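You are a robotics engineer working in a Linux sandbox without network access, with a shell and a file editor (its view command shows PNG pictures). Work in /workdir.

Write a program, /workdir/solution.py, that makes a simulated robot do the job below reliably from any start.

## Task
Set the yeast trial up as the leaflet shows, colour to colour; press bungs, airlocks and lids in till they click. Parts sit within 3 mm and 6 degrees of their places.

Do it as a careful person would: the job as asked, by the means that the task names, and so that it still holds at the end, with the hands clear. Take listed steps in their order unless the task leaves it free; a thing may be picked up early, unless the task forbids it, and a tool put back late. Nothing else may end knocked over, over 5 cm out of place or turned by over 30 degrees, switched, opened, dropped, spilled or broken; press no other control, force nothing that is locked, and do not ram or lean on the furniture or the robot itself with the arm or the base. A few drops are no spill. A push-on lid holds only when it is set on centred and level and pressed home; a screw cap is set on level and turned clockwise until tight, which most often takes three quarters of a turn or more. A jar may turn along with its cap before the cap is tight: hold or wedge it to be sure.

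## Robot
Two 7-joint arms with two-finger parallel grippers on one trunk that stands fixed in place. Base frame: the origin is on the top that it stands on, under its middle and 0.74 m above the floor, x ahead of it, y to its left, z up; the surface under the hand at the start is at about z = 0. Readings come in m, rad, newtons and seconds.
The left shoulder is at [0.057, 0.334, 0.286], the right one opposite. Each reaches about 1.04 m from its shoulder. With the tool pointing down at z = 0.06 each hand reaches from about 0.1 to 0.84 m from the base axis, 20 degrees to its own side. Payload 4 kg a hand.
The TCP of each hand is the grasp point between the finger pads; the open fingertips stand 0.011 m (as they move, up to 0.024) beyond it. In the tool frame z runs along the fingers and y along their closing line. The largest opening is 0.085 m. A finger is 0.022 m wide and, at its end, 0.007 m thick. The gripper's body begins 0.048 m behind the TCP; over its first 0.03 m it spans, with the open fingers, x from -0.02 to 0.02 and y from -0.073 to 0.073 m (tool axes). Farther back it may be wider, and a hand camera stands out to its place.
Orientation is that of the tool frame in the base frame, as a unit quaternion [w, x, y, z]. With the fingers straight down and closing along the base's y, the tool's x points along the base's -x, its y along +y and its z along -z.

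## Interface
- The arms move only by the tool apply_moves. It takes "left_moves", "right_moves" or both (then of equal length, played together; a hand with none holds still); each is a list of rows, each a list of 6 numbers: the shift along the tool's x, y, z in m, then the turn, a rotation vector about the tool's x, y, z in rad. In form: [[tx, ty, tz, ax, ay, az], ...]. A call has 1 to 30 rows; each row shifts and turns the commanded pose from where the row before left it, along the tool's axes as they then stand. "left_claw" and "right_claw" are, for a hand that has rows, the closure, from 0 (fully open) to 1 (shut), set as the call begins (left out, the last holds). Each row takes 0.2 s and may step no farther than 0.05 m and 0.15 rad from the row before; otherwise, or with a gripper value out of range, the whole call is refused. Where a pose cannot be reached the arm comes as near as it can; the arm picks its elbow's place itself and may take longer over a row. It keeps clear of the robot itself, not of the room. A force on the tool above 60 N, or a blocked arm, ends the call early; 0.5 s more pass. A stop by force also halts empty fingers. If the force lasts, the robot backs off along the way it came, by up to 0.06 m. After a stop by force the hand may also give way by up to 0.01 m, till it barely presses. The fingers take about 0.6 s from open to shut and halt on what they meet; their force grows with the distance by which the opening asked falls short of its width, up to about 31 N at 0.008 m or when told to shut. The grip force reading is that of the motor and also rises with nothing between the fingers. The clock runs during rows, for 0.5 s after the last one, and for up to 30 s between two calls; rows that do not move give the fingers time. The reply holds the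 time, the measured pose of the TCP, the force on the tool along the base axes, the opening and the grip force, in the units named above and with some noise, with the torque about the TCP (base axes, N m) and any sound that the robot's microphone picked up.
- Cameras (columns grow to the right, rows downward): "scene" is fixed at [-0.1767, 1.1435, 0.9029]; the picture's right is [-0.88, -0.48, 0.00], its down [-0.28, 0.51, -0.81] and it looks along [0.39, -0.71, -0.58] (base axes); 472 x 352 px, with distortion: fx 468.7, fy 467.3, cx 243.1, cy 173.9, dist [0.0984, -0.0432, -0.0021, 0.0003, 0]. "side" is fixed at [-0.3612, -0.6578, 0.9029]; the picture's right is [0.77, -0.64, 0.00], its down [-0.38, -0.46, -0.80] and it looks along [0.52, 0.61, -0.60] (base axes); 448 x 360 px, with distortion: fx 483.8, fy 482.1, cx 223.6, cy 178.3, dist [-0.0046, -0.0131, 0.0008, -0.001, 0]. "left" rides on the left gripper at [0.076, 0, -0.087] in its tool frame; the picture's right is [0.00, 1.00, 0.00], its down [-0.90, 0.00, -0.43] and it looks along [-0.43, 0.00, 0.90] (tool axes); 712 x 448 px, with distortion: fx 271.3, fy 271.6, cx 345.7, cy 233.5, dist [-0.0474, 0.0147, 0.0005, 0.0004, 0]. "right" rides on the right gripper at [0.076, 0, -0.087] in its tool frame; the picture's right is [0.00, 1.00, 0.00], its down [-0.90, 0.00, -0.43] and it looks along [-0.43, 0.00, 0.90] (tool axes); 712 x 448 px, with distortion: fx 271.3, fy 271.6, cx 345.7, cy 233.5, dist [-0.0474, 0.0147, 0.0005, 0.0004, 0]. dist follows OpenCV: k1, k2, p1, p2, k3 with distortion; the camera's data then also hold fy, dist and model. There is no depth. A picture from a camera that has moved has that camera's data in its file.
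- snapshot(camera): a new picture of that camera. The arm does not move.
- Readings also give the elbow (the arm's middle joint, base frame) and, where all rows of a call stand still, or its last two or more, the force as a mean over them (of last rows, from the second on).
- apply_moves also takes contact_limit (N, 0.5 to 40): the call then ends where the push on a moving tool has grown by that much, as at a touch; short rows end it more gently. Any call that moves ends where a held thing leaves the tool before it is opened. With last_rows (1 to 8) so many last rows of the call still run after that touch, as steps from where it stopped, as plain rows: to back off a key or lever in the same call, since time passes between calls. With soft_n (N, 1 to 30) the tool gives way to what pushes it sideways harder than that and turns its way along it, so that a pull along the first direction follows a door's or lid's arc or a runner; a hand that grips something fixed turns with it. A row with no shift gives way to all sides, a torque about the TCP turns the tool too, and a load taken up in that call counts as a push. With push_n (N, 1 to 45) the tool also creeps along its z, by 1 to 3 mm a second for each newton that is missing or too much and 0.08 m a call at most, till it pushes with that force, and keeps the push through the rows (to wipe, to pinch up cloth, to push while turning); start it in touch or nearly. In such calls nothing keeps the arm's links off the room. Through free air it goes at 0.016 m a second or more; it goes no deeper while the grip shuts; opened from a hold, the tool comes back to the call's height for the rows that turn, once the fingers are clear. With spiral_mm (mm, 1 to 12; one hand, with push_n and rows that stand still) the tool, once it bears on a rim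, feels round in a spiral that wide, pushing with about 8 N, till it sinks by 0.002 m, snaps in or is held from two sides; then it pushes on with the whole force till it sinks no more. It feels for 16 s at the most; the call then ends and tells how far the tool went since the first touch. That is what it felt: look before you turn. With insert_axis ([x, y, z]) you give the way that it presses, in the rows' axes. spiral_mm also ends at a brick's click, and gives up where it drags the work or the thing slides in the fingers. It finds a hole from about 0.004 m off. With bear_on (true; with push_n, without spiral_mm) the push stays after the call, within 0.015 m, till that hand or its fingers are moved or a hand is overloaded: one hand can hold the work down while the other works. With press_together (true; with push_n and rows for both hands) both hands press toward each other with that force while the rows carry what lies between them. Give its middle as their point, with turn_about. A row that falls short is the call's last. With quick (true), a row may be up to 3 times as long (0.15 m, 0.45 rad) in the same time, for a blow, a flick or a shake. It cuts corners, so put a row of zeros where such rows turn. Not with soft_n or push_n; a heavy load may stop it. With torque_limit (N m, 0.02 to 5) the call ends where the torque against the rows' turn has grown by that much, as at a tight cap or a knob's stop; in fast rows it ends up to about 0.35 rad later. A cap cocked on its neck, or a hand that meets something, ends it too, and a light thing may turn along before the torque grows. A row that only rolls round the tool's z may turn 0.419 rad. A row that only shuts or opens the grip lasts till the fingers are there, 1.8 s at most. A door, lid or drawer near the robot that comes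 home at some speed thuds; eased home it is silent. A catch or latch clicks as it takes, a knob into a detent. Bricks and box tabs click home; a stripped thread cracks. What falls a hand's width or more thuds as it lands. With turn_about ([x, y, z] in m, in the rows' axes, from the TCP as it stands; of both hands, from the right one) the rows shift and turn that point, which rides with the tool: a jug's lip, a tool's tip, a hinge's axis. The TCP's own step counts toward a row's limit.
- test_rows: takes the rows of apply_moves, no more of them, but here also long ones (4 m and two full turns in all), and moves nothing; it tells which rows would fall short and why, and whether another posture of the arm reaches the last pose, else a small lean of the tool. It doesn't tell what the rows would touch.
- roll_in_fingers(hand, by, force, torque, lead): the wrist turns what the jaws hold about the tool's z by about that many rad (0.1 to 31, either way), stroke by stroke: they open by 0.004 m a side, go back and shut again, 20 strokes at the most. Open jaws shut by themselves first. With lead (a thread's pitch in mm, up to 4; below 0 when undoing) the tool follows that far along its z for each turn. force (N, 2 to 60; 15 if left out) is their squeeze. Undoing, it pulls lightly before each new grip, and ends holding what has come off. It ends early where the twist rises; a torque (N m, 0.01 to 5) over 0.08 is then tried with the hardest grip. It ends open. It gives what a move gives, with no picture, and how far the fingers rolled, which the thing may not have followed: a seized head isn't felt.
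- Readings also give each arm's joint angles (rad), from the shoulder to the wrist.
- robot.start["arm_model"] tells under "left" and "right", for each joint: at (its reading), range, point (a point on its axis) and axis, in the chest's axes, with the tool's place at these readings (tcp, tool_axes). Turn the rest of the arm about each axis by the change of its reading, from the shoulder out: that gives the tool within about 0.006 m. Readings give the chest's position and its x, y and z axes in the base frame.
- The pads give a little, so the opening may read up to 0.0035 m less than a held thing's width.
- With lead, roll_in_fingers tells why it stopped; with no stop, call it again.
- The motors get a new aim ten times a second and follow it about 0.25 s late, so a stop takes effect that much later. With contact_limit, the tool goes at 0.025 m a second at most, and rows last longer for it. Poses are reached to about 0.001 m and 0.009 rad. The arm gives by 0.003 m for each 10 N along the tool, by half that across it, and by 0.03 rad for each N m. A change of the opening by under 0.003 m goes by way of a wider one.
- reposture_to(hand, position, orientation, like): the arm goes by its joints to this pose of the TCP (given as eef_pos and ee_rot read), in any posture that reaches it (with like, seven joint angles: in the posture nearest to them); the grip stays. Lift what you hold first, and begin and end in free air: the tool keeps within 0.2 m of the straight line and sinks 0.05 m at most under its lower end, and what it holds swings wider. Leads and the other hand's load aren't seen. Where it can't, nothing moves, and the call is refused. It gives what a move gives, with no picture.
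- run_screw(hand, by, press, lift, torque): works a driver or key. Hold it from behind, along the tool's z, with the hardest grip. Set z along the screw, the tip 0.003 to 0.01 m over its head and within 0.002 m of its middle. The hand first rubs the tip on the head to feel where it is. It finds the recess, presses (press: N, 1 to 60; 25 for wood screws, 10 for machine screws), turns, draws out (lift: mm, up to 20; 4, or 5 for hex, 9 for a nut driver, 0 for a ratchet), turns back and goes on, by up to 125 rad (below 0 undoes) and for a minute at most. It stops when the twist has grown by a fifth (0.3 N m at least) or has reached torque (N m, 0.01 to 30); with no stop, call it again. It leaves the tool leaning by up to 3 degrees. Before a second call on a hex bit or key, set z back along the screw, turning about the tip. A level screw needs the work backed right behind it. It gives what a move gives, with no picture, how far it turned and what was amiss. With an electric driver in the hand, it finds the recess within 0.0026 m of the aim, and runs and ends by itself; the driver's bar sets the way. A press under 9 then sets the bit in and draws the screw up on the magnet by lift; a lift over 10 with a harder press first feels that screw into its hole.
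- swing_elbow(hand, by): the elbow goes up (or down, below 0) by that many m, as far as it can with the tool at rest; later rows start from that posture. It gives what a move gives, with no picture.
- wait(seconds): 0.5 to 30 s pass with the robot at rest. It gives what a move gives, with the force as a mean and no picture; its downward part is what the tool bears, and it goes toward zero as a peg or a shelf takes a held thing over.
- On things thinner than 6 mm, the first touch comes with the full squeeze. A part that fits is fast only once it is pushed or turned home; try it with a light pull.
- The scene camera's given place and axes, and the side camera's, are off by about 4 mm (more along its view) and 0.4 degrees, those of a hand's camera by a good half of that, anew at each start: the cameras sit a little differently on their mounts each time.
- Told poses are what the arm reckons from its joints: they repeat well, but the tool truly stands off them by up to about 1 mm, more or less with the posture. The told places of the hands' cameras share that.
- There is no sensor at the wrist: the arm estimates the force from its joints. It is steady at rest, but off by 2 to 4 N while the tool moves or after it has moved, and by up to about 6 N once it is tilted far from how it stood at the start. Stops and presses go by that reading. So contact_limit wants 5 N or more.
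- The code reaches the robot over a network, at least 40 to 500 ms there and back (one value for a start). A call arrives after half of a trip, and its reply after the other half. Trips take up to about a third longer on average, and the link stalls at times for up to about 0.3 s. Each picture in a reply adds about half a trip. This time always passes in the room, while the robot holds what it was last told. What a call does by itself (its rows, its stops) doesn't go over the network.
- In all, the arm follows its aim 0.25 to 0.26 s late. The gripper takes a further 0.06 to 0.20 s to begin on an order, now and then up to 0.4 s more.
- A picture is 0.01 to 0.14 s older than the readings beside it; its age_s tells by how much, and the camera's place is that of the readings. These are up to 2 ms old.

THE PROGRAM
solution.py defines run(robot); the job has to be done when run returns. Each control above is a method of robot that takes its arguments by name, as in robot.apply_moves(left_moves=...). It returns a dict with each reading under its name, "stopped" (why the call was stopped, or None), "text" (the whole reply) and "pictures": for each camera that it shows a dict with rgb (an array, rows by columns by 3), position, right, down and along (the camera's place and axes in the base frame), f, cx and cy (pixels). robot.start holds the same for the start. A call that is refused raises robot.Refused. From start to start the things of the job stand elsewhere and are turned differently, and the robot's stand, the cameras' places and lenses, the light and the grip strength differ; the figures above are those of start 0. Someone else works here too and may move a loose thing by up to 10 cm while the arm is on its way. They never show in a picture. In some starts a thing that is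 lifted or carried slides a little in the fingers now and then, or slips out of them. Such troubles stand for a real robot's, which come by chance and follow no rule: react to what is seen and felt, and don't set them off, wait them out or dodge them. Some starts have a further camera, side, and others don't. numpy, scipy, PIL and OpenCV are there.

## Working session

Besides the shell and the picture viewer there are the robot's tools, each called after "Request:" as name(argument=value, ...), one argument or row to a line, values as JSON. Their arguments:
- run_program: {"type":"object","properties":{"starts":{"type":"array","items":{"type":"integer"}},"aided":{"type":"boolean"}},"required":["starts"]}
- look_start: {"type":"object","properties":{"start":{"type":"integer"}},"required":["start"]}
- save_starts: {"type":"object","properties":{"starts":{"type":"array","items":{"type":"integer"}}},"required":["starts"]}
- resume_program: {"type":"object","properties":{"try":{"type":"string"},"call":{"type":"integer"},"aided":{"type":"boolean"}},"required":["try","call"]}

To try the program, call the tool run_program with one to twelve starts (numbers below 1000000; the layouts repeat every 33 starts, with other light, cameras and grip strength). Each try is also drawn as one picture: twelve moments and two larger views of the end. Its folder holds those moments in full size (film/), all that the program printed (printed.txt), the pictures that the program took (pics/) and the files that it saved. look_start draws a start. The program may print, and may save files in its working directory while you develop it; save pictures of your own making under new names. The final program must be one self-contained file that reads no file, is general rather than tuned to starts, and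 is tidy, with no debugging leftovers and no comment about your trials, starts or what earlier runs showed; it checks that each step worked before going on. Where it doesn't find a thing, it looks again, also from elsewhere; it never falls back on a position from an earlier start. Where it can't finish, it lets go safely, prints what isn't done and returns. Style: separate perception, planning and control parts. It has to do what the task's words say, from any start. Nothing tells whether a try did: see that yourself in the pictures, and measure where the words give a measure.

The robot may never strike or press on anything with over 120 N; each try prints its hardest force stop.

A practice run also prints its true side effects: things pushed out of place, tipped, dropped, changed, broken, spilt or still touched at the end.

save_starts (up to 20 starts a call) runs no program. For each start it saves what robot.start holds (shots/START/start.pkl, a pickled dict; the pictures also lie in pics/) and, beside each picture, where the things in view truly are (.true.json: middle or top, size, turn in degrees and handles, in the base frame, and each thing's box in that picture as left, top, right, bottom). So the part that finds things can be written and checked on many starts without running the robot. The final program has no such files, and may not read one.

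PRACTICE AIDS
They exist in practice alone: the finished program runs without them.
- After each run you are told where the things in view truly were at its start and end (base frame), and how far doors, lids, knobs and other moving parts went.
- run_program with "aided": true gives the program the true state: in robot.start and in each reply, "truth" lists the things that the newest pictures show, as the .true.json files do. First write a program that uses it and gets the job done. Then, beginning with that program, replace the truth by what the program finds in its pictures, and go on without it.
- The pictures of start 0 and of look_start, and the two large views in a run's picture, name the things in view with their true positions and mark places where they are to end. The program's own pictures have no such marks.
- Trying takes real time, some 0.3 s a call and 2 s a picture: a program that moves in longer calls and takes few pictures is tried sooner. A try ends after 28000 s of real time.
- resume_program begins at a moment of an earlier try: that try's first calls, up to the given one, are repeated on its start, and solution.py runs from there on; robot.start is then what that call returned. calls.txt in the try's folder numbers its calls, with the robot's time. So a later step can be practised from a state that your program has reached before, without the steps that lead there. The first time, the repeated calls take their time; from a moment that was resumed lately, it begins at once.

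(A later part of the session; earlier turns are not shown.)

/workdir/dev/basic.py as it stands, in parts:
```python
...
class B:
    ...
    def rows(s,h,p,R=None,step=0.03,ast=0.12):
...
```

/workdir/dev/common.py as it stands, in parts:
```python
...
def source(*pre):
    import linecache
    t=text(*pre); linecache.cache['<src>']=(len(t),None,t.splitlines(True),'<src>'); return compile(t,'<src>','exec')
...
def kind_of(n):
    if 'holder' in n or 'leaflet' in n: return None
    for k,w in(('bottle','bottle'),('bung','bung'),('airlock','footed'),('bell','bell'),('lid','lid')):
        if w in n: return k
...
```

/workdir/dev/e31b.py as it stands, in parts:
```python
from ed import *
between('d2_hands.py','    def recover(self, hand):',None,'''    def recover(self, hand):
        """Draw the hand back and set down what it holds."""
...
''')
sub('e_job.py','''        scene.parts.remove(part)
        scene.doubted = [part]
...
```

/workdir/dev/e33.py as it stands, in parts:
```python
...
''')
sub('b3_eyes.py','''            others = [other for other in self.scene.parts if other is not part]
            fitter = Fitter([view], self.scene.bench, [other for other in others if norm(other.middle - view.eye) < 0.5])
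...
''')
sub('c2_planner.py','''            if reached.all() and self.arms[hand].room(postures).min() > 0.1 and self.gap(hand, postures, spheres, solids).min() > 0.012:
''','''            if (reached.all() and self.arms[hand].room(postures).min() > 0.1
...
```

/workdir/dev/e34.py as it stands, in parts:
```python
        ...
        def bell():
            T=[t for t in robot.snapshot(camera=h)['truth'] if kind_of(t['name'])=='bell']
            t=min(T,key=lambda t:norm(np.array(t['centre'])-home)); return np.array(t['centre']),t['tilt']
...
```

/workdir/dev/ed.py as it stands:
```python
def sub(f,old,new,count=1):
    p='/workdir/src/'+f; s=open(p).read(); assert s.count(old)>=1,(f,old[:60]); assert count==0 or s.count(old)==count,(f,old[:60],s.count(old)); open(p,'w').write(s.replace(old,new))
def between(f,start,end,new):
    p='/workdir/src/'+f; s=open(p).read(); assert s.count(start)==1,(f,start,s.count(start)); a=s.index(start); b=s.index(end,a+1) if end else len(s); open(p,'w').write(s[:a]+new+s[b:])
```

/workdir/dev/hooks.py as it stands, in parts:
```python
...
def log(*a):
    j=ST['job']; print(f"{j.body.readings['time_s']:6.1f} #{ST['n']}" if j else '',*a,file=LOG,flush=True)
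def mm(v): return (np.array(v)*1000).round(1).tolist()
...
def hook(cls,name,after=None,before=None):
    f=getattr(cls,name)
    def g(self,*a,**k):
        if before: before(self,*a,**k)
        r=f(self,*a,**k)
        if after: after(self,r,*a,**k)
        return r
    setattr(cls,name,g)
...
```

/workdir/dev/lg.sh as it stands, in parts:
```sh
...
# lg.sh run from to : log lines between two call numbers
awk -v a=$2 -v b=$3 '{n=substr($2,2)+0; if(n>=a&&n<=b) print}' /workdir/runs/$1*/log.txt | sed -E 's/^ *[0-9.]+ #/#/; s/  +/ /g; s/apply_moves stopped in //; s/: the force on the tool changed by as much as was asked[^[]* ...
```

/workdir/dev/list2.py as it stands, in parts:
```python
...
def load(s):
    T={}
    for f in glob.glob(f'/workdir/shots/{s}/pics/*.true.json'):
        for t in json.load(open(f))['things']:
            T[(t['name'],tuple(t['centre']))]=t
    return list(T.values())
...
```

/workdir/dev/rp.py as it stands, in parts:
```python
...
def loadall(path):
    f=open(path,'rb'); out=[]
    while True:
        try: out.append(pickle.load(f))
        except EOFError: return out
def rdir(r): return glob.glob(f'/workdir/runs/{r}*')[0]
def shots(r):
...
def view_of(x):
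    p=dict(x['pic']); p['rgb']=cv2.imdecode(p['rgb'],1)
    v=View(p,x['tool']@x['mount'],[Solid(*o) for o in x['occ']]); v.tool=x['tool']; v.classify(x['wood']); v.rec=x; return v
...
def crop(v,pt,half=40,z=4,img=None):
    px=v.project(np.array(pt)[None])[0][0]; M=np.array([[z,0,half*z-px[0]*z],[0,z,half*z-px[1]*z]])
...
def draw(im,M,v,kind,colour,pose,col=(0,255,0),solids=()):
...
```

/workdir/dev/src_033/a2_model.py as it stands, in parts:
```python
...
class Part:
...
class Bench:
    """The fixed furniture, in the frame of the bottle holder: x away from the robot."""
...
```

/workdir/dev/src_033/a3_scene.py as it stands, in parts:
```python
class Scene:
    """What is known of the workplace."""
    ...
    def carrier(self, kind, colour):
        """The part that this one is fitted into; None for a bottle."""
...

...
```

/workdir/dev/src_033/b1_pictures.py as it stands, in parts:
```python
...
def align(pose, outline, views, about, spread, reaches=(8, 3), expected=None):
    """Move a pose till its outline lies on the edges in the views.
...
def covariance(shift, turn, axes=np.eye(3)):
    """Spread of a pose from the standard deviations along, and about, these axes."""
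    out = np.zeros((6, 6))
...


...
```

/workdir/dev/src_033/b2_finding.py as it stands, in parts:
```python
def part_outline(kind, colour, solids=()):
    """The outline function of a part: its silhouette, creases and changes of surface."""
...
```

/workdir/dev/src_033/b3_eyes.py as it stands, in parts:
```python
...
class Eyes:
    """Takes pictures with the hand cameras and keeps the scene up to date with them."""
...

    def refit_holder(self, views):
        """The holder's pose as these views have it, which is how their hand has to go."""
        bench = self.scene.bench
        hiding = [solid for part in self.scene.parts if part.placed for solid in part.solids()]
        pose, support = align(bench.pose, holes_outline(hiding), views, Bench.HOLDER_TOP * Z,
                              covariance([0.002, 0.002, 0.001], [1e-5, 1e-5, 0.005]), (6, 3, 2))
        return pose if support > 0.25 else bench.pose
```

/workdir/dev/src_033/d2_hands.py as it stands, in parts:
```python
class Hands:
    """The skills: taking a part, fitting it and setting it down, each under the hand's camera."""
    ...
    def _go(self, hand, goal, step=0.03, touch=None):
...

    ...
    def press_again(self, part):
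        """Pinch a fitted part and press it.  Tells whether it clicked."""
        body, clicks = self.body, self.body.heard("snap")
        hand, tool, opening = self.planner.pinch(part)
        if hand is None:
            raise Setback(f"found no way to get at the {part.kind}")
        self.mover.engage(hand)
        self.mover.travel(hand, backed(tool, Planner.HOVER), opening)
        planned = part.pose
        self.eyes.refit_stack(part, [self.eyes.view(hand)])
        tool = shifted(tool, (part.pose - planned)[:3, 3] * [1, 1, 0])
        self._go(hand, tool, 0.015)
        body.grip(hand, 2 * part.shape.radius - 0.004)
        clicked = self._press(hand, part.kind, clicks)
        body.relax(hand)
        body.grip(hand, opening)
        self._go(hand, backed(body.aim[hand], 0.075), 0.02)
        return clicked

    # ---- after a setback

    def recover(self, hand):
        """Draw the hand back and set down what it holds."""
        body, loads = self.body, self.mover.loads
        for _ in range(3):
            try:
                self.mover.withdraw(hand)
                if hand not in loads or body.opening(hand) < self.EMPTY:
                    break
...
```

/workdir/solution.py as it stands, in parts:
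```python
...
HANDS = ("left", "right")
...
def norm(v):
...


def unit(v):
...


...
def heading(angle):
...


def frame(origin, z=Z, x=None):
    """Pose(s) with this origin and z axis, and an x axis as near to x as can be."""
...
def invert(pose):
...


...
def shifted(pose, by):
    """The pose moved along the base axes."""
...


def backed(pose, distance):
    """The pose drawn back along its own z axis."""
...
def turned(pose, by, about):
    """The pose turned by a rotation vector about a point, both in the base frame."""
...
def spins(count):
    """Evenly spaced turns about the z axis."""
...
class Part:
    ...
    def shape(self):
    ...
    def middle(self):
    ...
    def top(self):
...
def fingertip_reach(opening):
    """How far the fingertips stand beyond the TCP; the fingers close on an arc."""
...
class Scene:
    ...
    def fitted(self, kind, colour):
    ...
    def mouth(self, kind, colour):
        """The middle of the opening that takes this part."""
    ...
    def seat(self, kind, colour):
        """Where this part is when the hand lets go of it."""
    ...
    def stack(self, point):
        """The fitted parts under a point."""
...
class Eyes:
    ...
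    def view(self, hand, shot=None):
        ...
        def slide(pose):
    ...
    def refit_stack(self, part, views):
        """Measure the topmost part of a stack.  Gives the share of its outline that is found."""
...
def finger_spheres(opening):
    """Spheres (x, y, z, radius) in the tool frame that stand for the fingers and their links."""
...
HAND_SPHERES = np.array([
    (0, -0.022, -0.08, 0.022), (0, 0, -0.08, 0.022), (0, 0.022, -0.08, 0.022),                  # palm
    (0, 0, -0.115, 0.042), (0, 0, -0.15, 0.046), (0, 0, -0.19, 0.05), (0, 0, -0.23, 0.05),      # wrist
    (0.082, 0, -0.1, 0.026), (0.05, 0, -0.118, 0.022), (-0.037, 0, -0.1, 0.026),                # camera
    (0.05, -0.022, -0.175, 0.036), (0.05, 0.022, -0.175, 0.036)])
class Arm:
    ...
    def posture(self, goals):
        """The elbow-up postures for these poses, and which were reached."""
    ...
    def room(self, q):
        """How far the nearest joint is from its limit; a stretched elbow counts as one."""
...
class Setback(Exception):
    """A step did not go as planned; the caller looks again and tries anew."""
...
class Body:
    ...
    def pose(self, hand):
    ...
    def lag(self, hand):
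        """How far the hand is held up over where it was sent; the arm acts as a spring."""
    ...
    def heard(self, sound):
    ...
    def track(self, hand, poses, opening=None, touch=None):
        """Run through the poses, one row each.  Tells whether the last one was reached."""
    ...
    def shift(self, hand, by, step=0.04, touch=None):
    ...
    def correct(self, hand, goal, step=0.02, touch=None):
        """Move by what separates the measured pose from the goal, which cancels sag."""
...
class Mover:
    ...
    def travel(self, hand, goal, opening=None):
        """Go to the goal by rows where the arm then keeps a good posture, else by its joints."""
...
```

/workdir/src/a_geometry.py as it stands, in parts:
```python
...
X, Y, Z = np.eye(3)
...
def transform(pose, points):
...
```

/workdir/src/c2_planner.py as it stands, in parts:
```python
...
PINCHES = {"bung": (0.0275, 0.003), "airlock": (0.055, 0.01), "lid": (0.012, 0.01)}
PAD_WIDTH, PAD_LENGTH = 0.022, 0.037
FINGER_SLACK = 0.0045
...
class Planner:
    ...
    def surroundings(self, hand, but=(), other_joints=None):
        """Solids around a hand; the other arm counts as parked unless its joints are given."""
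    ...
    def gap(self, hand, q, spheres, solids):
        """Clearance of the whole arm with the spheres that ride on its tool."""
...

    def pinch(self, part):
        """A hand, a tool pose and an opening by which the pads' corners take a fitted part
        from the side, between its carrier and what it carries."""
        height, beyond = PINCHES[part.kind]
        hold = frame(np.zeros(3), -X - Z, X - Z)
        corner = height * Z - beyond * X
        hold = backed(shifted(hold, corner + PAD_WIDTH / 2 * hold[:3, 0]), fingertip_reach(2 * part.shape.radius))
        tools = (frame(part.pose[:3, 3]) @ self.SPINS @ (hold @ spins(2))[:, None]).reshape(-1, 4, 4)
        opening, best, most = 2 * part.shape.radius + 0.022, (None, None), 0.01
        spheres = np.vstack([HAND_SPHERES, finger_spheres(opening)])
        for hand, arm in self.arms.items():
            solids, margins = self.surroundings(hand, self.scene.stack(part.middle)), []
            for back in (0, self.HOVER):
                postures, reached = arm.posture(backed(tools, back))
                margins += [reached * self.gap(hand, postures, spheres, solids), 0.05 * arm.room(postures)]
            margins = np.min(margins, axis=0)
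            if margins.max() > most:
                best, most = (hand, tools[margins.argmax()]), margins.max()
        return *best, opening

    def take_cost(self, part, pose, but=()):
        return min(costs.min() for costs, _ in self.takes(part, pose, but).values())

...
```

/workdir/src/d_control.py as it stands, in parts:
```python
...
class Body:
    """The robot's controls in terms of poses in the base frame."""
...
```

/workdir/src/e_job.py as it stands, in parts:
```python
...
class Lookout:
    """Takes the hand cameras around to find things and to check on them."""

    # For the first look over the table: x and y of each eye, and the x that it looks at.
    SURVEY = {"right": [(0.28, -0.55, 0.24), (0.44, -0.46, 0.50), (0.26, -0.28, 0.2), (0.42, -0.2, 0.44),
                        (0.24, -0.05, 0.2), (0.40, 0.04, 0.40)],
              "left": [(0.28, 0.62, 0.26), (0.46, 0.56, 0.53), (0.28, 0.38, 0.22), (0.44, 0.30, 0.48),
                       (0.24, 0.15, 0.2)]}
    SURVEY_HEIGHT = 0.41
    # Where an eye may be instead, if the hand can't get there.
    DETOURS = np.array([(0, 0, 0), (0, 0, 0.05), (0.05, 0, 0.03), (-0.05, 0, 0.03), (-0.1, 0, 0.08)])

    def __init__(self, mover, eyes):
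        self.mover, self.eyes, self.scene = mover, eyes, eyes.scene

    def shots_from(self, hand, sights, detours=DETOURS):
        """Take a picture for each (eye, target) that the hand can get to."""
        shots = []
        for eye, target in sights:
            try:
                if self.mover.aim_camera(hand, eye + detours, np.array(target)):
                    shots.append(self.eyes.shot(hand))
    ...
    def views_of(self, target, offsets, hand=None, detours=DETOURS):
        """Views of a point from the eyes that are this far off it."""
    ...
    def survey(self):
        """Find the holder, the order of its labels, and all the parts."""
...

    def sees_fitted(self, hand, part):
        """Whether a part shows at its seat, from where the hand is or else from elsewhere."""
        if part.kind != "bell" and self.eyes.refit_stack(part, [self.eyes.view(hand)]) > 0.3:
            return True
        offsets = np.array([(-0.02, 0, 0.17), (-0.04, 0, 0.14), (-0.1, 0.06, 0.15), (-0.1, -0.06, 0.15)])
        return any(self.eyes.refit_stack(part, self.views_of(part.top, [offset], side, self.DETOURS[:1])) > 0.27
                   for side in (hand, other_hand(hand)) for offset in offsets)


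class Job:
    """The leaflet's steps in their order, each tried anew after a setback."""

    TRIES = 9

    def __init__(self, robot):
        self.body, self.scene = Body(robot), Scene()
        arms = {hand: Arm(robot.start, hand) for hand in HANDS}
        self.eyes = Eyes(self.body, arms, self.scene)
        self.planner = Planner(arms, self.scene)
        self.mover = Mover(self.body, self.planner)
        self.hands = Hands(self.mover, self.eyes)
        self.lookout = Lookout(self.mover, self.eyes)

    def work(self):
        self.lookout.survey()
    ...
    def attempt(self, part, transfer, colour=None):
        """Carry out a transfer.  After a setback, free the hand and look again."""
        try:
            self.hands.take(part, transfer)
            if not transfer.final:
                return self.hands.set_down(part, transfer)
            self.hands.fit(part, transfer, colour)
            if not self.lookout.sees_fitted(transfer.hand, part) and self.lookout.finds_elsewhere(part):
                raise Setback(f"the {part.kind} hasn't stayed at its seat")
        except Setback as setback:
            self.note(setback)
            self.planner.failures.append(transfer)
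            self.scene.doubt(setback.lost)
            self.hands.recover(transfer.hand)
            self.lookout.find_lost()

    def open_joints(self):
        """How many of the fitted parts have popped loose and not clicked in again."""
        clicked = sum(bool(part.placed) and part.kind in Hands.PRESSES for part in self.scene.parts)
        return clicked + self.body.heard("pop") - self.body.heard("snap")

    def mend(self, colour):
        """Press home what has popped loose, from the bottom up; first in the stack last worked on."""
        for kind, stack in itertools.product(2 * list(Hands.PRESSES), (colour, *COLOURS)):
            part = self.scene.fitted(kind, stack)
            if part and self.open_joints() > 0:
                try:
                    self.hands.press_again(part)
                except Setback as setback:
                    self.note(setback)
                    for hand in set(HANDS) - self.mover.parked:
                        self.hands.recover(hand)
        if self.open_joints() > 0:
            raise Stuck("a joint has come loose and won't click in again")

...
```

```bash
cd /workdir/dev; python - <<'E'
from ed import *
between('c2_planner.py','    def pinch(self','    def take_cost(self','''    def freest(self, hands, tools, opening, part):
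        """Of these hands and these tool poses at a fitted part, the pair with the most room, or None."""
        best, most = None, 0.01
        spheres = np.vstack([HAND_SPHERES, finger_spheres(opening)])
        for hand in hands:
            arm, solids, margins = self.arms[hand], self.surroundings(hand, self.scene.stack(part.middle)), []
            for back in (0, self.HOVER):
                postures, reached = arm.posture(backed(tools, back))
                margins += [reached * self.gap(hand, postures, spheres, solids), 0.05 * arm.room(postures)]
            margins = np.min(margins, axis=0)
            if margins.max() > most:
                best, most = (hand, tools[margins.argmax()]), margins.max()
        return best

    def pinch(self, part, opening):
        """A hand and a tool pose by which the pads' corners take a fitted part from the side,
        between its carrier and what it carries; or None."""
        height, beyond = PINCHES[part.kind]
        hold = frame(np.zeros(3), -X - Z, X - Z)
        corner = height * Z - beyond * X
        hold = backed(shifted(hold, corner + PAD_WIDTH / 2 * hold[:3, 0]), fingertip_reach(2 * part.shape.radius))
        tools = (frame(part.pose[:3, 3]) @ self.SPINS @ (hold @ spins(2))[:, None]).reshape(-1, 4, 4)
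        return self.freest(HANDS, tools, opening, part)

    def fingertip_on(self, hand, part, point, along, opening):
        """A tool pose that sets one fingertip down on a point of a fitted part, about edge on
        to a direction; or None."""
        tips = [frame([0, side * (opening + PAD_THICKNESS) / 2, fingertip_reach(opening)]) for side in (1, -1)]
        for yaw in (0, 0.5, -0.5):
            ends = turned(frame(point, -Z, along), yaw * Z, point) @ spins(2)
            found = self.freest([hand], np.concatenate([ends @ invert(tip) for tip in tips]), opening, part)
            if found:
                return found[1]
        return None

''')
sub('c2_planner.py','PAD_WIDTH, PAD_LENGTH = 0.022, 0.037','PAD_WIDTH, PAD_LENGTH, PAD_THICKNESS = 0.022, 0.037, 0.007')
sub('d2_hands.py','''        body, clicks = self.body, self.body.heard("snap")
        hand, tool, opening = self.planner.pinch(part)
        if hand is None:
            raise Setback(f"found no way to get at the {part.kind}")
''','''        body, clicks, opening = self.body, self.body.heard("snap"), 2 * part.shape.radius + 0.022
        pinch = self.planner.pinch(part, opening)
        if pinch is None:
            raise Setback(f"found no way to get at the {part.kind}")
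        hand, tool = pinch
''')
sub('d2_hands.py','''    # ---- after a setback
''','''    def slide(self, hand, bell, by):
        """Reach into the airlock with one finger, bear on the bell and slide it."""
        body, opening, way = self.body, 0.028, unit(by)
        point = self.scene.seat("bell", bell.placed)[:3, 3] * [1, 1, 0] + bell.top * Z - 0.0015 * way
        tool = self.planner.fingertip_on(hand, bell, point, way, opening)
        if tool is None:
            raise Setback("found no way to get at the bell")
        self.mover.travel(hand, backed(tool, 0.06), opening)
        self._go(hand, backed(tool, 0.02), 0.015)
        body.correct(hand, backed(tool, 0.02))
        if body.shift(hand, -0.018 * Z, 0.003, touch=8):
            for _ in range(9):
                if body.lag(hand) < 0.0022:
                    body.shift(hand, -0.001 * Z)
            body.shift(hand, min(norm(by) + 0.0005, 0.004) * way, 0.0003)
        if not body.track(hand, [backed(body.aim[hand], back) for back in (0.002, 0.004, 0.008, 0.02, 0.04, 0.065)]):
            raise Setback("the hand was stopped as it drew back")

    # ---- after a setback
''')
sub('e_job.py','''    def sees_fitted(self, hand, part):
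        """Whether a part shows at its seat, from where the hand is or else from elsewhere."""
        if part.kind != "bell" and self.eyes.refit_stack(part, [self.eyes.view(hand)]) > 0.3:
            return True
        offsets = np.array([(-0.02, 0, 0.17), (-0.04, 0, 0.14), (-0.1, 0.06, 0.15), (-0.1, -0.06, 0.15)])
        return any(self.eyes.refit_stack(part, self.views_of(part.top, [offset], side, self.DETOURS[:1])) > 0.27
                   for side in (hand, other_hand(hand)) for offset in offsets)
''','''    def measures(self, hand, part, offsets):
        """Measure a fitted part from the first of these eyes that shows it.  Tells whether one did."""
        return any(self.eyes.refit_stack(part, self.views_of(part.top, [offset], hand, self.DETOURS[:1])) > 0.27
                   for offset in offsets)

    def sees_fitted(self, hand, part):
        """Whether a part shows at its seat, from where the hand is or else from elsewhere."""
        if part.kind != "bell" and self.eyes.refit_stack(part, [self.eyes.view(hand)]) > 0.3:
            return True
        return any(self.measures(side, part, self.OVERHEAD + self.SLANTING) for side in (hand, other_hand(hand)))
''')
sub('e_job.py','''(-0.1, 0, 0.08)])
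''','''(-0.1, 0, 0.08)])
    # Eyes for checking on a fitted part, from its top.
    OVERHEAD, SLANTING = [(-0.02, 0, 0.17), (-0.04, 0, 0.14)], [(-0.1, 0.06, 0.15), (-0.1, -0.06, 0.15)]
''')
sub('e_job.py','''                raise Setback(f"the {part.kind} hasn't stayed at its seat")
''','''                raise Setback(f"the {part.kind} hasn't stayed at its seat")
            if part.kind == "bell" and part in self.scene.parts:
                self.centre(transfer.hand, part)
''')
sub('e_job.py','''    def open_joints(self):''','''    def centre(self, hand, bell):
        """A bell drops the last of its way.  If it has landed to one side, slide it to the middle."""
        for slides in range(self.SLIDES + 1):
            if not self.lookout.measures(hand, bell, Lookout.OVERHEAD):
                break
            offset = (bell.top - self.scene.mouth("bell", bell.placed)) * [1, 1, 0]
            self.off_centre[bell.placed] = norm(offset)
            if norm(offset) < 0.0022 or slides == self.SLIDES:
                break
            self.hands.slide(hand, bell, -offset)

    def open_joints(self):''')
sub('e_job.py','    TRIES = 9\n','    TRIES, SLIDES = 9, 5\n')
sub('e_job.py','''        self.lookout = Lookout(self.mover, self.eyes)
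''','''        self.lookout = Lookout(self.mover, self.eyes)
        self.off_centre = {}    # for each stack, how far its bell stands off the middle
''')
sub('e_job.py','''        if self.open_joints() > 0:
            undone.append(''','''        undone += [f"centring the {colour} bell" for colour, offset in self.off_centre.items() if offset > 0.003]
        if self.open_joints() > 0:
            undone.append(''')
E
cat >> hooks.py <<'E'
hook(Hands,'slide',lambda s,r,h,p,by:(log('  SLID',mm(by)),ST.setdefault('sb',[]).append(f"slid {mm(by[:2])}")))
E
ls ../runs/040_start135/state4*; echo /workdir/runs/040_start135/state420.pkl > resume.txt
cat > e36.py <<'E'
exec(open('/workdir/dev/wrap.py').read())
def work(j):
    j.lookout.survey(); h='left'; bell=j.scene.fitted('bell','red'); rng=np.random.default_rng(3); out=open('exp.txt','w')
    def truth():
        T={kind_of(t['name']):t for t in ST['truth'] if norm((np.array(t['centre'])-bell.top)[:2])<.02}
        return mm((np.array(T['bell']['centre'])-T['airlock']['centre'])[:2]),T['airlock']['centre'][:2]
    f=Lookout.measures
    def g(s,*a):
        r=f(s,*a); print(' meas',mm((bell.top-j.scene.mouth('bell','red'))[:2]),'true',*truth(),file=out,flush=True); return r
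    Lookout.measures=g; f2=Hands.slide
    def g2(s,h,p,by): print('  slide',mm(by[:2]),end='',file=out); f2(s,h,p,by)
    Hands.slide=g2; t0=time.time()
    for i in range(9):
        print('centre',file=out); j.centre(h,bell); want=.0035*heading(i*2.4+1.5)
        if time.time()-t0>600: break
        print('push off',file=out)
        for k in range(2):
            off=(bell.top-j.scene.mouth('bell','red'))*[1,1,0]
            if norm(off)<.0026: j.hands.slide(h,bell,want-off); j.lookout.measures(h,bell,Lookout.OVERHEAD)
Job.work=work
E
cp e36.py ../solution.py; export OPENBLAS_NUM_THREADS=1; python -c "
from common import *
exec(source())"
```

```text
../runs/040_start135/state420.pkl
../runs/040_start135/state454.pkl
../runs/040_start135/state472.pkl
../runs/040_start135/state48.pkl
```

Request:
resume_program(
  try="040_start135",
  call=420,
  aided=true,
)

```text
start 135: the program ran to its end; ended at 935 s after 162 calls; force stops 0; side effects: none; picture: runs/046_start135/film.png
truly, at the start (base frame, m): red-labelled trial bottle middle [0.241, -0.018, 0.08], turned 160.0 degrees; airlock bell middle [0.138, -0.053, 0.03], turned -19.0 degrees; yellow-labelled trial bottle middle [0.549, 0.378, 0.028], turned -91.0 degrees; airlock bell middle [0.266, -0.384, 0.03], turned 93.0 degrees; blue-labelled trial bottle middle [0.157, 0.07, 0.08], turned 121.0 degrees; airlock bell middle [0.4, -0.467, 0.018], turned -90.0 degrees; red bung middle [0.375, 0.445, 0.015], turned 75.0 degrees; red-footed airlock middle [0.3, -0.458, 0.044], turned -58.0 degrees; red airlock lid middle [0.341, -0.379, 0.019], turned -42.0 degrees; yellow bung middle [0.489, 0.302, 0.015], turned 74.0 degrees; yellow-footed airlock middle [0.191, -0.248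, 0.028], turned 66.0 degrees; yellow airlock lid middle [0.117, -0.152, 0.015], turned -164.0 degrees; blue bung middle [0.354, 0.35, 0.027], turned -61.0 degrees; blue-footed airlock middle [0.194, -0.163, 0.028], turned 45.0 degrees; blue airlock lid middle [0.151, -0.447, 0.019], turned 123.0 degrees; yeast trial leaflet middle [0.583, -0.032, 0.233], turned -91.0 degrees
truly, at the end (base frame, m): red-labelled trial bottle middle [0.349, 0.072, 0.088], turned -177.0 degrees; airlock bell middle [0.351, -0.02, 0.204], turned 4.0 degrees; yellow-labelled trial bottle middle [0.35, -0.02, 0.088], turned -156.0 degrees; airlock bell middle [0.352, 0.069, 0.204], turned -45.0 degrees; blue-labelled trial bottle middle [0.35, -0.112, 0.088], turned 131.0 degrees; airlock bell middle [0.4, -0.467, 0.018], turned -90.0 degrees; red bung middle [0.349, 0.072, 0.154], turned 138.0 degrees; red-footed airlock middle [0.349, 0.072, 0.193], turned 106.0 degrees; red airlock lid middle [0.341, -0.379, 0.019], turned -43.0 degrees; yellow bung middle [0.35, -0.02, 0.154], turned 13.0 degrees; yellow-footed airlock middle [0.35, -0.02, 0.193], turned 62.0 degrees; yellow airlock lid middle [0.117, -0.152, 0.015], turned -163.0 degrees; blue bung middle [0.35, -0.112, 0.154], turned -122.0 degrees; blue-footed airlock middle [0.35, -0.112, 0.193], turned 80.0 degrees; blue airlock lid middle [0.151, -0.447, 0.019], turned 123.0 degrees; yeast trial leaflet middle [0.583, -0.032, 0.233], turned -91.0 degrees
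CAPPED
wall226 cpu2 ['slid [-2.5, -1.1]', 'slid [-1.4, 2.6]', 'slid [-2.1, -1.4]', 'slid [-3.4, -3.0]', 'slid [-2.3, -1.6]', 'slid [3.8, 0.8]', 'slid [1.9, 0.2]', 'slid [-4.2, 2.5]', 'slid [-4.5, 2.7]', 'slid [-2.1, 0.6]', 'slid [-2.2, 0.7]', 'slid [-2.7, 0.9]', 'slid [-2.3, 0.9]', 'slid [-2.6, 1.3]', 'slid [-2.6, 1.3]', 'slid [-2.3, 1.1]', 'slid [-2.4, 1.5]']
```

```bash
cd /workdir; cp dev/solution_033.py solution.py; sed 's/, /,/g; s/\.0\([],]\)/\1/g' runs/046*/exp.txt
```

```text
centre
 meas [2.5,1.1] true [3,0] [0.349,0.072]
  slide [-2.5,-1.1] meas [1.6,0.9] true [3,0] [0.349,0.072]
push off
  slide [-1.4,2.6] meas [2.3,1.5] true [3,0] [0.349,0.072]
centre
 meas [2.1,1.4] true [3,0] [0.349,0.072]
  slide [-2.1,-1.4] meas [0.8,0.5] true [2,0] [0.349,0.072]
push off
  slide [-3.4,-3] meas [-0.2,-0.8] true [1,-2] [0.349,0.072]
  slide [-2.3,-1.6] meas [-0.3,-0.7] true [1,-2] [0.349,0.072]
centre
 meas [-0.3,-0.8] true [1,-2] [0.349,0.072]
push off
  slide [3.8,0.8] meas [1.6,-0.2] true [2,-2] [0.349,0.072]
  slide [1.9,0.2] meas [1.7,-0.2] true [2,-2] [0.349,0.072]
centre
 meas [1.6,-0.2] true [2,-2] [0.349,0.072]
push off
  slide [-4.2,2.5] meas [1.9,-0.4] true [2,-2] [0.349,0.072]
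  slide [-4.5,2.7] meas [2.2,-0.4] true [3,-2] [0.349,0.072]
centre
 meas [2.1,-0.6] true [3,-2] [0.349,0.072]
  slide [-2.1,0.6] meas [2.2,-0.7] true [3,-2] [0.349,0.072]
  slide [-2.2,0.7] meas [2.7,-0.9] true [3,-3] [0.349,0.072]
  slide [-2.7,0.9] meas [2.3,-0.9] true [3,-3] [0.349,0.072]
  slide [-2.3,0.9] meas [2.6,-1.3] true [3,-3] [0.349,0.072]
  slide [-2.6,1.3] meas [2.6,-1.2] true [3,-3] [0.349,0.072]
push off
centre
 meas [2.6,-1.3] true [3,-3] [0.349,0.072]
  slide [-2.6,1.3] meas [2.3,-1.1] true [3,-3] [0.349,0.072]
  slide [-2.3,1.1] meas [2.4,-1.5] true [3,-3] [0.349,0.072]
  slide [-2.4,1.5]
```

```bash
cd /workdir/dev; export OPENBLAS_NUM_THREADS=1; python - <<'E'
from rp import *
np.set_printoptions(precision=1,suppress=True,linewidth=200)
C=loadall('/workdir/runs/046_start135/calls.pkl')
for c in C[:12]+C[-52:-22]:
    r=c[3]; P=Body.pose(type('B',(),dict(readings=r))(),'left'); w=.028
    t=min((transform(P,np.array([[0,s*(w+.007)/2,fingertip_reach(w)]]))[0]-[.349,.072,.222] for s in (1,-1)),key=norm)
    print(c[0],c[1][:5],len(c[2].get('left_moves',[])),t*1000,P[:2,0],r['left_gripper_width'],r['left_wrist_force'],(r['stopped'] or '')[:20])
E
```

```text
421 apply 1 [-45.6 -16.9  39.8] [0.9 0. ] 0.0853 [-0.1, -0.6, 1.8] 
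423 apply 22 [ 2.2  0.5 61.1] [-0.9 -0.4] 0.0275 [0.8, -0.6, 1.1] 
424 apply 3 [ 1.4  0.1 21.7] [-0.9 -0.4] 0.0275 [0.2, -1.2, 1.0] 
425 apply 1 [ 2.1  0.  19.6] [-0.9 -0.4] 0.0275 [0.5, -1.3, 1.4] 
426 apply 6 [ 2.1 -0.5  1.8] [-0.9 -0.4] 0.0275 [0.6, -1.0, 1.6] 
427 apply 1 [ 1.9 -0.2  1.1] [-0.9 -0.4] 0.0275 [0.2, -1.7, 1.3] 
428 apply 1 [ 1.9 -0.4 -0.1] [-0.9 -0.4] 0.0275 [-0.1, -1.6, 1.6] 
429 apply 1 [ 1.8 -0.4 -1.3] [-0.9 -0.4] 0.0275 [0.4, -1.8, 2.0] 
430 apply 1 [ 1.8 -0.5 -1.6] [-0.9 -0.4] 0.0275 [1.2, -1.0, 3.5] 
431 apply 11 [ 0.1 -1.  -1.3] [-0.9 -0.4] 0.0275 [1.8, -0.6, 3.3] 
432 apply 6 [-1.5 -1.2 63.3] [-0.9 -0.4] 0.0275 [0.3, -1.8, 0.7] 
433 apply 4 [ 41.9 -16.6  50.5] [-1.  0.] 0.0853 [0.4, -0.7, 0.5] 
523 apply 10 [-1.6  0.1  2.1] [ 1.  -0.3] 0.0275 [-0.2, -1.7, 0.9] 
524 apply 6 [-1.7 -0.3 67.5] [ 1.  -0.3] 0.0275 [-1.1, -1.7, -0.1] 
525 apply 4 [-45.8  16.7  41.2] [ 0.9 -0. ] 0.0847 [-0.5, -1.5, 0.1] 
527 apply 5 [ 2.7 -0.7 63.3] [ 1.  -0.3] 0.0284 [0.1, -1.4, -0.2] 
528 apply 3 [ 1.7 -0.4 22.3] [ 1.  -0.3] 0.0284 [-0.2, -0.9, 1.2] 
529 apply 1 [ 1.4 -0.7 20.5] [ 1.  -0.3] 0.0284 [0.8, -0.8, 0.5] 
530 apply 6 [ 1.6 -0.9  2.7] [ 1.  -0.3] 0.0284 [0.4, -0.4, 0.8] 
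531 apply 10 [-0.9  0.   2.8] [ 1.  -0.3] 0.0284 [0.8, -1.8, 0.4] 
532 apply 6 [-1.2  0.1 67.6] [ 1.  -0.3] 0.0284 [0.7, -1.2, 0.2] 
533 apply 5 [-46.3  16.1  41.3] [ 0.9 -0. ] 0.0853 [-0.7, -1.2, 1.7] 
535 apply 5 [ 2.2 -0.3 63.4] [ 0.9 -0.3] 0.0275 [0.2, -2.2, 0.5] 
536 apply 3 [ 2.3 -0.5 23. ] [ 0.9 -0.3] 0.0275 [0.6, -1.6, 0.4] 
537 apply 1 [ 1.  -0.4 20.3] [ 0.9 -0.3] 0.0275 [1.1, -2.1, 0.9] 
538 apply 6 [ 1.2 -1.1  1.2] [ 0.9 -0.3] 0.0275 [-0.2, -1.8, 1.1] 
539 apply 12 [-2.1 -0.2  1.8] [ 0.9 -0.3] 0.0275 [-0.2, -1.8, 0.5] 
540 apply 6 [-2.3  0.1 67.3] [ 0.9 -0.3] 0.0275 [-0.3, -2.2, -0.1] 
541 apply 5 [-46.   16.2  41.1] [0.9 0. ] 0.0853 [-1.0, -1.7, 1.4] 
543 apply 5 [ 1.5 -0.5 63.6] [ 0.9 -0.4] 0.0275 [-0.3, -1.0, 1.0] 
544 apply 3 [ 1.7 -0.4 22.7] [ 0.9 -0.4] 0.0275 [0.0, -2.0, 1.4] 
545 apply 1 [ 0.6 -0.7 20.1] [ 0.9 -0.4] 0.0275 [-1.1, -1.6, 0.6] 
546 apply 6 [ 1.4 -1.6  2.1] [ 0.9 -0.4] 0.0275 [-0.2, -1.5, 0.6] 
547 apply 10 [-1.8 -0.2  2.2] [ 0.9 -0.4] 0.0275 [-0.3, -1.0, 0.1] 
548 apply 6 [-1.9 -0.2 68. ] [ 0.9 -0.4] 0.0275 [0.4, -3.2, 1.0] 
549 apply 5 [-46.5  15.9  41.1] [ 0.9 -0. ] 0.0853 [-1.7, -1.4, 0.2] 
551 apply 6 [ 1.9 -0.8 63.6] [ 0.9 -0.5] 0.0284 [0.2, -1.6, 0.5] 
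552 apply 3 [ 1.5 -1.  22.5] [ 0.9 -0.5] 0.0284 [0.3, -1.2, 1.2] 
553 apply 1 [ 1.7 -0.9 21. ] [ 0.9 -0.5] 0.0284 [-0.5, -0.3, 1.0] 
554 apply 6 [ 1.4 -1.   2.8] [ 0.9 -0.5] 0.0284 [0.0, -1.7, 0.5] 
555 apply 12 [-1.6  1.2  3.1] [ 0.9 -0.5] 0.0284 [0.4, -1.4, -0.2] 
556 apply 6 [-1.8  1.  67.4] [ 0.9 -0.5] 0.0284 [1.0, -1.0, 0.3] 
```

```bash
cd /workdir/dev; export OPENBLAS_NUM_THREADS=1; sed -n 95,133p ../src/b1_pictures.py; sed -n 45,75p ../src/b2_finding.py; cat > t95.py <<'E'
from rp import *
D=pickle.load(open('bellviews.pkl','rb')); rows=[]
R=shots('046'); 
for x in R[::2]:
    T={kind_of(t['name']):t for t in x['truth'] if norm(np.array([.349,.072])-t['centre'][:2])<.02}
    D.append(('046',x,np.array([.349,.072,.222]),(np.array(T['bell']['centre'])-T['airlock']['centre'])[:2]*1000))
for name,x,top,true in D:
    v=view_of(x); sc=Scene(); sc.bench=Bench(x['bench']); sc.parts=[Part(*p) for p in x['parts']]; e=Eyes(None,None,sc)
    bell=min((p for p in sc.parts if p.kind=='bell' and p.placed),key=lambda p:norm(p.top-top)); air=sc.carrier('bell',bell.placed); a0=air.top.copy()
    sb=e.refit_stack(bell,[v]); row=[*true,*((bell.top-a0)[:2]*1000)]
    for s,re in ((.001,(3,2)),(.002,(4,2)),(.001,(4,3,2)),(.0005,(3,2))):
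        p,sup=align(air.pose,part_outline('airlock',air.colour),[v],.088*Z,covariance([s,s,.0002],[1e-4]*3),re)
        row+=[*((bell.top-transform(p,.088*Z[None])[0])[:2]*1000)]
    rows.append(row)
A=np.array(rows); np.set_printoptions(precision=2,suppress=True,linewidth=200)
for k in range(2,A.shape[1],2): E=A[:,k:k+2]-A[:,:2]; print(E[:117].mean(0),E[:117].std(0),np.sort(norm(E[:117]))[-6:],'046',E[117:].mean(0),E[117:].std(0))
E
python t95.py
```

```text
        """How the colour changes to the right and downward, as a share of the brightness."""
        rgb = self.rgb.astype(np.float32)
        level = cv2.blur(rgb.mean(axis=2), (9, 9))[..., None] + 20
        return [cv2.Sobel(rgb @ OPPONENTS, cv2.CV_32F, *way, scale=0.25) / level for way in ((1, 0), (0, 1))]

    def outline_strength(self, outline, pose):
        """How plainly (0 to 1) edges run along the outline of a body at this pose.  Those that
        run down the picture count less, since the fingers have such edges, too."""
        points, outward, _ = outline(pose, self)
        if len(points) < 10:
            return 0.0
        pixels = self.project(points)[0]
        x, y = unit(self.project(points + 0.001 * outward)[0] - pixels).T[..., None]
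        right, down = (cv2.remap(slope, pixels[None].astype(np.float32), None, cv2.INTER_LINEAR)[0]
                       for slope in self.slopes)
        strength = np.maximum(norm(x * right + y * down) - 1.5 * norm(y * right - x * down), 0)
        return np.average(strength / (strength + 0.04), weights=0.15 + y[:, 0] ** 2)

    def edges_near(self, points, outward, channels, reach):
        """Edges that cross the lines through the points: offsets in pixels, their weights,
        and the size of a pixel.  An edge counts more if its channel fades outward."""
        pixel = (points - self.eye) @ self.camera[:3, 2] / self.focal[0]
        steps = np.arange(-reach - 2, reach + 3)
        spots = self.project(points[:, None] + (pixel[:, None] * outward)[:, None] * steps[:, None])[0]
        spots = spots.astype(np.float32)
        rgb = cv2.remap(self.rgb, spots, None, cv2.INTER_LINEAR, borderMode=cv2.BORDER_REPLICATE)
        rgb = rgb.astype(np.float32)
        contrast = norm((rgb[:, 2:] - rgb[:, :-2]) @ OPPONENTS) / (rgb.mean(axis=(1, 2))[:, None] + 20)
        before, here, after = contrast[:, :-2], contrast[:, 1:-1], contrast[:, 2:]
        peak = (here > before) & (here >= after)
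        offsets = steps[2:-2] + peak * 0.5 * (after - before) / np.maximum(2 * here - before - after, 1e-6)
        fades = np.full(here.shape, 0.3)
        if self.looks is not None:
            looks = cv2.remap(self.looks, spots, None, cv2.INTER_LINEAR, borderMode=cv2.BORDER_REPLICATE)
            looks = looks[np.arange(len(points)), :, channels] / 255
            fades = np.where(channels[:, None] == ANY, fades, ramp(looks[:, :-4] - looks[:, 4:], -0.05, 0.6))
        return offsets, peak * ramp(here, 0.04, 0.22) * (0.1 + 0.9 * fades), pixel


        cosine = (radius - normals[face, 1] / normals[face, 0] * (eye[2] - height)) / max(eye[0], 1e-6)
        keep = np.abs(cosine) < 0.98
        for sign in (-1, 1):
            radial = heading(sign * np.arccos(cosine[keep]))
            found.append((radius[keep, None] * radial + height[keep, None] * Z,
                          normals[face[keep], :1] * radial + normals[face[keep], 1:] * Z,
                          channels[face[keep]]))
        points, outward, kinds = (np.concatenate(column) for column in zip(*found))

        rays = points + np.arange(0.003, shape.length, 0.005)[:, None, None] * unit(eye - points)
        inside = norm(rays[..., :2]) < np.interp(rays[..., 2], heights, radii) - 0.0007
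        points = transform(local, points)
        keep = ~inside.any(axis=0) & view.sees(points, solids)
        return points[keep], outward[keep] @ local[:3, :3].T, kinds[keep]
    return outline


def holes_outline(solids=()):
    """The outline function of the holder: the rims of its three holes."""
    radial = np.tile(heading(np.arange(48) * np.pi / 24), (3, 1))
    rims = (Bench.HOLE_RADIUS * radial + Bench.HOLDER_TOP * Z
            + np.repeat([-1, 0, 1], 48)[:, None] * Bench.HOLE_PITCH * Y)

    def outline(pose, view):
        points, outward = transform(pose, rims), radial @ pose[:3, :3].T
        sight = unit(points - view.eye)
        outward = unit(np.cross(np.cross(Z, outward), sight))
        keep = view.sees(points, solids)
        return points[keep], outward[keep], np.full(keep.sum(), ANY)
    return outline
Traceback (most recent call last):
  File "/workdir/dev/t95.py", line 3, in <module>
    R=shots('046');
  File "/workdir/dev/rp.py", line 16, in shots
    M[h]=m,wood_chroma([View(p,x['tool']@m,[Solid(*o) for o in x['occ']]) for p,x in zip(P,X_)])
           ~~~~~~~~~~~^^^^^^^^^^^^^^^^^^^^^^^^^^^^^^^^^^^^^^^^^^^^^^^^^^^^^^^^^^^^^^^^^^^^^^^^^^
ValueError: need at least one array to concatenate
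```

```bash
cd /workdir/dev; export OPENBLAS_NUM_THREADS=1; sed -i "s#R=shots('046'); #R=loadall(rdir('046')+'/shots.pkl')#" t95.py; python t95.py
```

```text
[-0.34 -0.16] [0.53 0.58] [1.45 1.47 1.6  1.66 1.68 1.8 ] 046 [-0.73  1.51] [0.29 0.43]
[-0.21 -0.08] [0.45 0.4 ] [1.09 1.11 1.16 1.17 1.21 1.21] 046 [-0.64  0.43] [0.19 0.41]
[-0.2  -0.08] [0.45 0.4 ] [1.09 1.1  1.17 1.18 1.22 1.22] 046 [-0.63  0.4 ] [0.19 0.42]
[-0.21 -0.08] [0.45 0.4 ] [1.1  1.1  1.18 1.19 1.21 1.22] 046 [-0.64  0.43] [0.19 0.41]
[-0.22 -0.09] [0.44 0.4 ] [1.08 1.09 1.16 1.18 1.2  1.21] 046 [-0.64  0.51] [0.18 0.41]
```

```bash
cd /workdir/dev; python - <<'E'
from ed import *
between('e_job.py','    def measures(self','class Job:','''    def sees_fitted(self, hand, part):
        """Whether a part shows at its seat, from where the hand is or else from elsewhere."""
        if part.kind != "bell" and self.eyes.refit_stack(part, [self.eyes.view(hand)]) > 0.3:
            return True
        return any(self.eyes.refit_stack(part, self.views_of(part.top, [offset], side, self.DETOURS[:1])) > 0.27
                   for side in (hand, other_hand(hand)) for offset in self.OVERHEAD + self.SLANTING)

    def off_centre(self, hand, bell):
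        """By how much a fitted bell stands off its airlock's middle, or None if that can't be seen."""
        for offset in self.OVERHEAD:
            views = self.views_of(bell.top, [offset], hand, self.DETOURS[:1])
            if self.eyes.refit_stack(bell, views) > 0.27:
                return (bell.top - self.eyes.rim_around(bell, views)) * [1, 1, 0]
        return None


''')
sub('e_job.py','''            if not self.lookout.measures(hand, bell, Lookout.OVERHEAD):
                break
            offset = (bell.top - self.scene.mouth("bell", bell.placed)) * [1, 1, 0]
''','''            offset = self.lookout.off_centre(hand, bell)
            if offset is None:
                break
''')
sub('b3_eyes.py','''    def refit_holder(self''','''    def rim_around(self, bell, views):
        """The middle of the airlock's rim as the views have it.  The rim is faint, and the
        bell's edge is near, so the search keeps close."""
        airlock = self.scene.carrier(bell.kind, bell.placed)
        pose = align(airlock.pose, part_outline(airlock.kind, airlock.colour), views, airlock.shape.length * Z,
                     covariance([0.002, 0.002, 0.0002], [1e-4, 1e-4, 1e-4]), (4, 2))[0]
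        return replace(airlock, pose=pose).top

    def refit_holder(self''')
sub('d2_hands.py','''            for _ in range(9):
                if body.lag(hand) < 0.0022:
                    body.shift(hand, -0.001 * Z)
''','''            unloaded = body.lag(hand)
            for _ in range(9):
                if body.lag(hand) < unloaded + 0.0026:
                    body.shift(hand, -0.001 * Z)
''')
s=open('e36.py').read()
a=s.index('    f=Lookout.measures'); 
s=s[:a]+'''    f=Lookout.off_centre; last=[0]
    def g(s,*a):
        r=f(s,*a); last[0]=r; print(' meas',mm(r[:2]),'true',*truth(),file=out,flush=True); return r
    Lookout.off_centre=g; f2=Hands.slide
    def g2(s,h,p,by): print('  slide',mm(by[:2]),end='',file=out); f2(s,h,p,by)
    Hands.slide=g2; t0=time.time(); CAP[0]=100
    for i in range(9):
        print('centre',file=out); j.centre(h,bell); want=.004*heading(i*2.4+1.5)
        if time.time()-t0>450: break
        print('push off',file=out)
        for k in range(3):
            if norm(last[0])<.0026: j.hands.slide(h,bell,want-last[0]); j.lookout.off_centre(h,bell)
Job.work=work
'''
open('e36.py','w').write(s)
E
cp e36.py ../solution.py
```

```text
(no output)
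```

Request:
resume_program(
  try="040_start135",
  call=420,
  aided=true,
)

```text
start 135: the program ran to its end; ended at 1017 s after 247 calls; force stops 0; side effects: none; picture: runs/047_start135/film.png
truly, at the start (base frame, m): red-labelled trial bottle middle [0.241, -0.018, 0.08], turned 160.0 degrees; airlock bell middle [0.138, -0.053, 0.03], turned -19.0 degrees; yellow-labelled trial bottle middle [0.549, 0.378, 0.028], turned -91.0 degrees; airlock bell middle [0.266, -0.384, 0.03], turned 93.0 degrees; blue-labelled trial bottle middle [0.157, 0.07, 0.08], turned 121.0 degrees; airlock bell middle [0.4, -0.467, 0.018], turned -90.0 degrees; red bung middle [0.375, 0.445, 0.015], turned 75.0 degrees; red-footed airlock middle [0.3, -0.458, 0.044], turned -58.0 degrees; red airlock lid middle [0.341, -0.379, 0.019], turned -42.0 degrees; yellow bung middle [0.489, 0.302, 0.015], turned 74.0 degrees; yellow-footed airlock middle [0.191, -0.248, 0.028], turned 66.0 degrees; yellow airlock lid middle [0.117, -0.152, 0.015], turned -164.0 degrees; blue bung middle [0.354, 0.35, 0.027], turned -61.0 degrees; blue-footed airlock middle [0.194, -0.163, 0.028], turned 45.0 degrees; blue airlock lid middle [0.151, -0.447, 0.019], turned 123.0 degrees; yeast trial leaflet middle [0.583, -0.032, 0.233], turned -91.0 degrees
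truly, at the end (base frame, m): red-labelled trial bottle middle [0.35, 0.072, 0.088], turned -178.0 degrees; airlock bell middle [0.351, -0.02, 0.204], turned 4.0 degrees; yellow-labelled trial bottle middle [0.35, -0.02, 0.088], turned -156.0 degrees; airlock bell middle [0.349, 0.073, 0.204], turned -45.0 degrees; blue-labelled trial bottle middle [0.35, -0.112, 0.088], turned 131.0 degrees; airlock bell middle [0.4, -0.467, 0.018], turned -90.0 degrees; red bung middle [0.35, 0.072, 0.154], turned 138.0 degrees; red-footed airlock middle [0.35, 0.072, 0.193], turned 105.0 degrees; red airlock lid middle [0.341, -0.379, 0.019], turned -43.0 degrees; yellow bung middle [0.35, -0.02, 0.154], turned 13.0 degrees; yellow-footed airlock middle [0.35, -0.02, 0.193], turned 62.0 degrees; yellow airlock lid middle [0.117, -0.152, 0.015], turned -163.0 degrees; blue bung middle [0.35, -0.112, 0.154], turned -122.0 degrees; blue-footed airlock middle [0.35, -0.112, 0.193], turned 80.0 degrees; blue airlock lid middle [0.151, -0.447, 0.019], turned 123.0 degrees; pink straining cloth middle [0.001, -0.729, 0.013], its own corners [[0.084, -0.848, 0.001], [0.099, -0.629, 0.002], [-0.07, -0.603, 0.002], [-0.075, -0.837, 0.001]], 37% lying open
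Not done: blue bell, red lid, yellow lid, blue lid
wall487 cpu3 ['slid [-2.4, 0.2]', 'slid [-0.7, 3.8]', 'slid [-1.7, 2.3]', 'slid [2.6, 2.2]', 'slid [-3.4, -3.9]', 'slid [-1.6, -2.3]', 'slid [-1.2, -2.1]', 'slid [2.1, 1.5]', 'slid [2.6, 2.5]', 'slid [4.8, 1.7]', 'slid [2.6, 1.3]', 'slid [3.2, 1.5]', 'slid [-4.4, 3.9]', 'slid [-1.9, 1.1]', 'slid [-1.7, 1.1]', 'slid [2.8, -2.5]']
```

```bash
cd /workdir; cp dev/solution_033.py solution.py; sed 's/, /,/g; s/\.0\([],]\)/\1/g' runs/047*/exp.txt
```

```text
centre
 meas [2.4,-0.2] true [3,0] [0.349,0.072]
  slide [-2.4,0.2] meas [0.9,0.2] true [2,0] [0.349,0.072]
push off
  slide [-0.7,3.8] meas [1.7,-2.2] true [3,-2] [0.349,0.072]
centre
 meas [1.7,-2.3] true [3,-2] [0.349,0.072]
  slide [-1.7,2.3] meas [-2.6,-2.2] true [1,1] [0.349,0.072]
  slide [2.6,2.2] meas [0.5,1.2] true [2,1] [0.349,0.072]
push off
  slide [-3.4,-3.9] meas [-1.3,-0.5] true [0,-1] [0.349,0.072]
  slide [-1.6,-2.3] meas [-1.7,-0.7] true [-1,-1] [0.349,0.072]
  slide [-1.2,-2.1] meas [-2.1,-1.4] true [-1,-2] [0.349,0.072]
centre
 meas [-2.1,-1.5] true [-1,-2] [0.349,0.072]
  slide [2.1,1.5] meas [-2.6,-2.5] true [-3,-3] [0.35,0.072]
  slide [2.6,2.5] meas [-0.8,-1.6] true [-1,-2] [0.35,0.072]
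push off
  slide [4.8,1.7] meas [1.4,-1.2] true [1,-2] [0.35,0.072]
  slide [2.6,1.3] meas [0.8,-1.4] true [1,-2] [0.35,0.072]
  slide [3.2,1.5] meas [1.5,-1.4] true [2,-2] [0.35,0.072]
centre
 meas [1.4,-1.3] true [2,-2] [0.35,0.072]
push off
  slide [-4.4,3.9] meas [-1.1,1.5] true [-1,1] [0.35,0.072]
  slide [-1.9,1.1] meas [-1.3,1.5] true [-1,1] [0.35,0.072]
  slide [-1.7,1.1] meas [-2.9,2.5] true [-3,2] [0.35,0.072]
centre
 meas [-2.8,2.5] true [-3,2] [0.35,0.072]
  slide [2.8,-2.5] meas [-1.7,1] true [-1,1] [0.35,0.072]
```

```bash
cd /workdir/dev; export OPENBLAS_NUM_THREADS=1; cat > t96.py <<'E'
from rp import *
R=loadall(rdir('047')+'/shots.pkl'); ims=[]
for x in R[:7]:
    v=view_of(x); sc=Scene(); sc.bench=Bench(x['bench']); sc.parts=[Part(*p) for p in x['parts']]; e=Eyes(None,None,sc)
    bell=sc.fitted('bell','red'); air=sc.fitted('airlock','red'); b0=bell.top.copy(); s=e.refit_stack(bell,[v]); rim=e.rim_around(bell,[v])
    print(np.round((b0-air.top)*1000,1),np.round((bell.top-air.top)*1000,1),np.round((rim-air.top)*1000,1),round(s,2))
    im,M=crop(v,air.top,40,3); im2=im.copy(); draw(im2,M,v,'bell',None,bell.pose); draw(im2,M,v,'airlock','red',shifted(air.pose,rim-air.top),(0,0,255)); ims.append(np.vstack([im,im2]))
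cv2.imwrite('a.png',np.hstack(ims))
E
python t96.py
```

```text
[  3.    1.2 -14.7] [  2.5   1.  -14.8] [ 0.1  1.3 -0. ] 0.65
[  2.5   1.1 -14.8] [  1.2   1.4 -14.8] [ 0.2  1.2 -0. ] 0.65
[  1.2   1.4 -14.8] [  1.1  -1.8 -14.7] [-0.7  0.4 -0. ] 0.66
[  1.1  -1.8 -14.6] [  1.1  -1.7 -14.7] [-0.5  0.6 -0. ] 0.66
[  1.1  -1.7 -14.7] [ -2.4  -0.9 -14.7] [ 0.2  1.2 -0. ] 0.42
[ -2.4  -0.9 -14.7] [ -2.6  -0.6 -14.7] [ 0.2  1.3 -0. ] 0.35
[  0.7   2.5 -14.8] [ -1.7  -0.  -14.9] [-0.4  0.4 -0. ] 0.65
```

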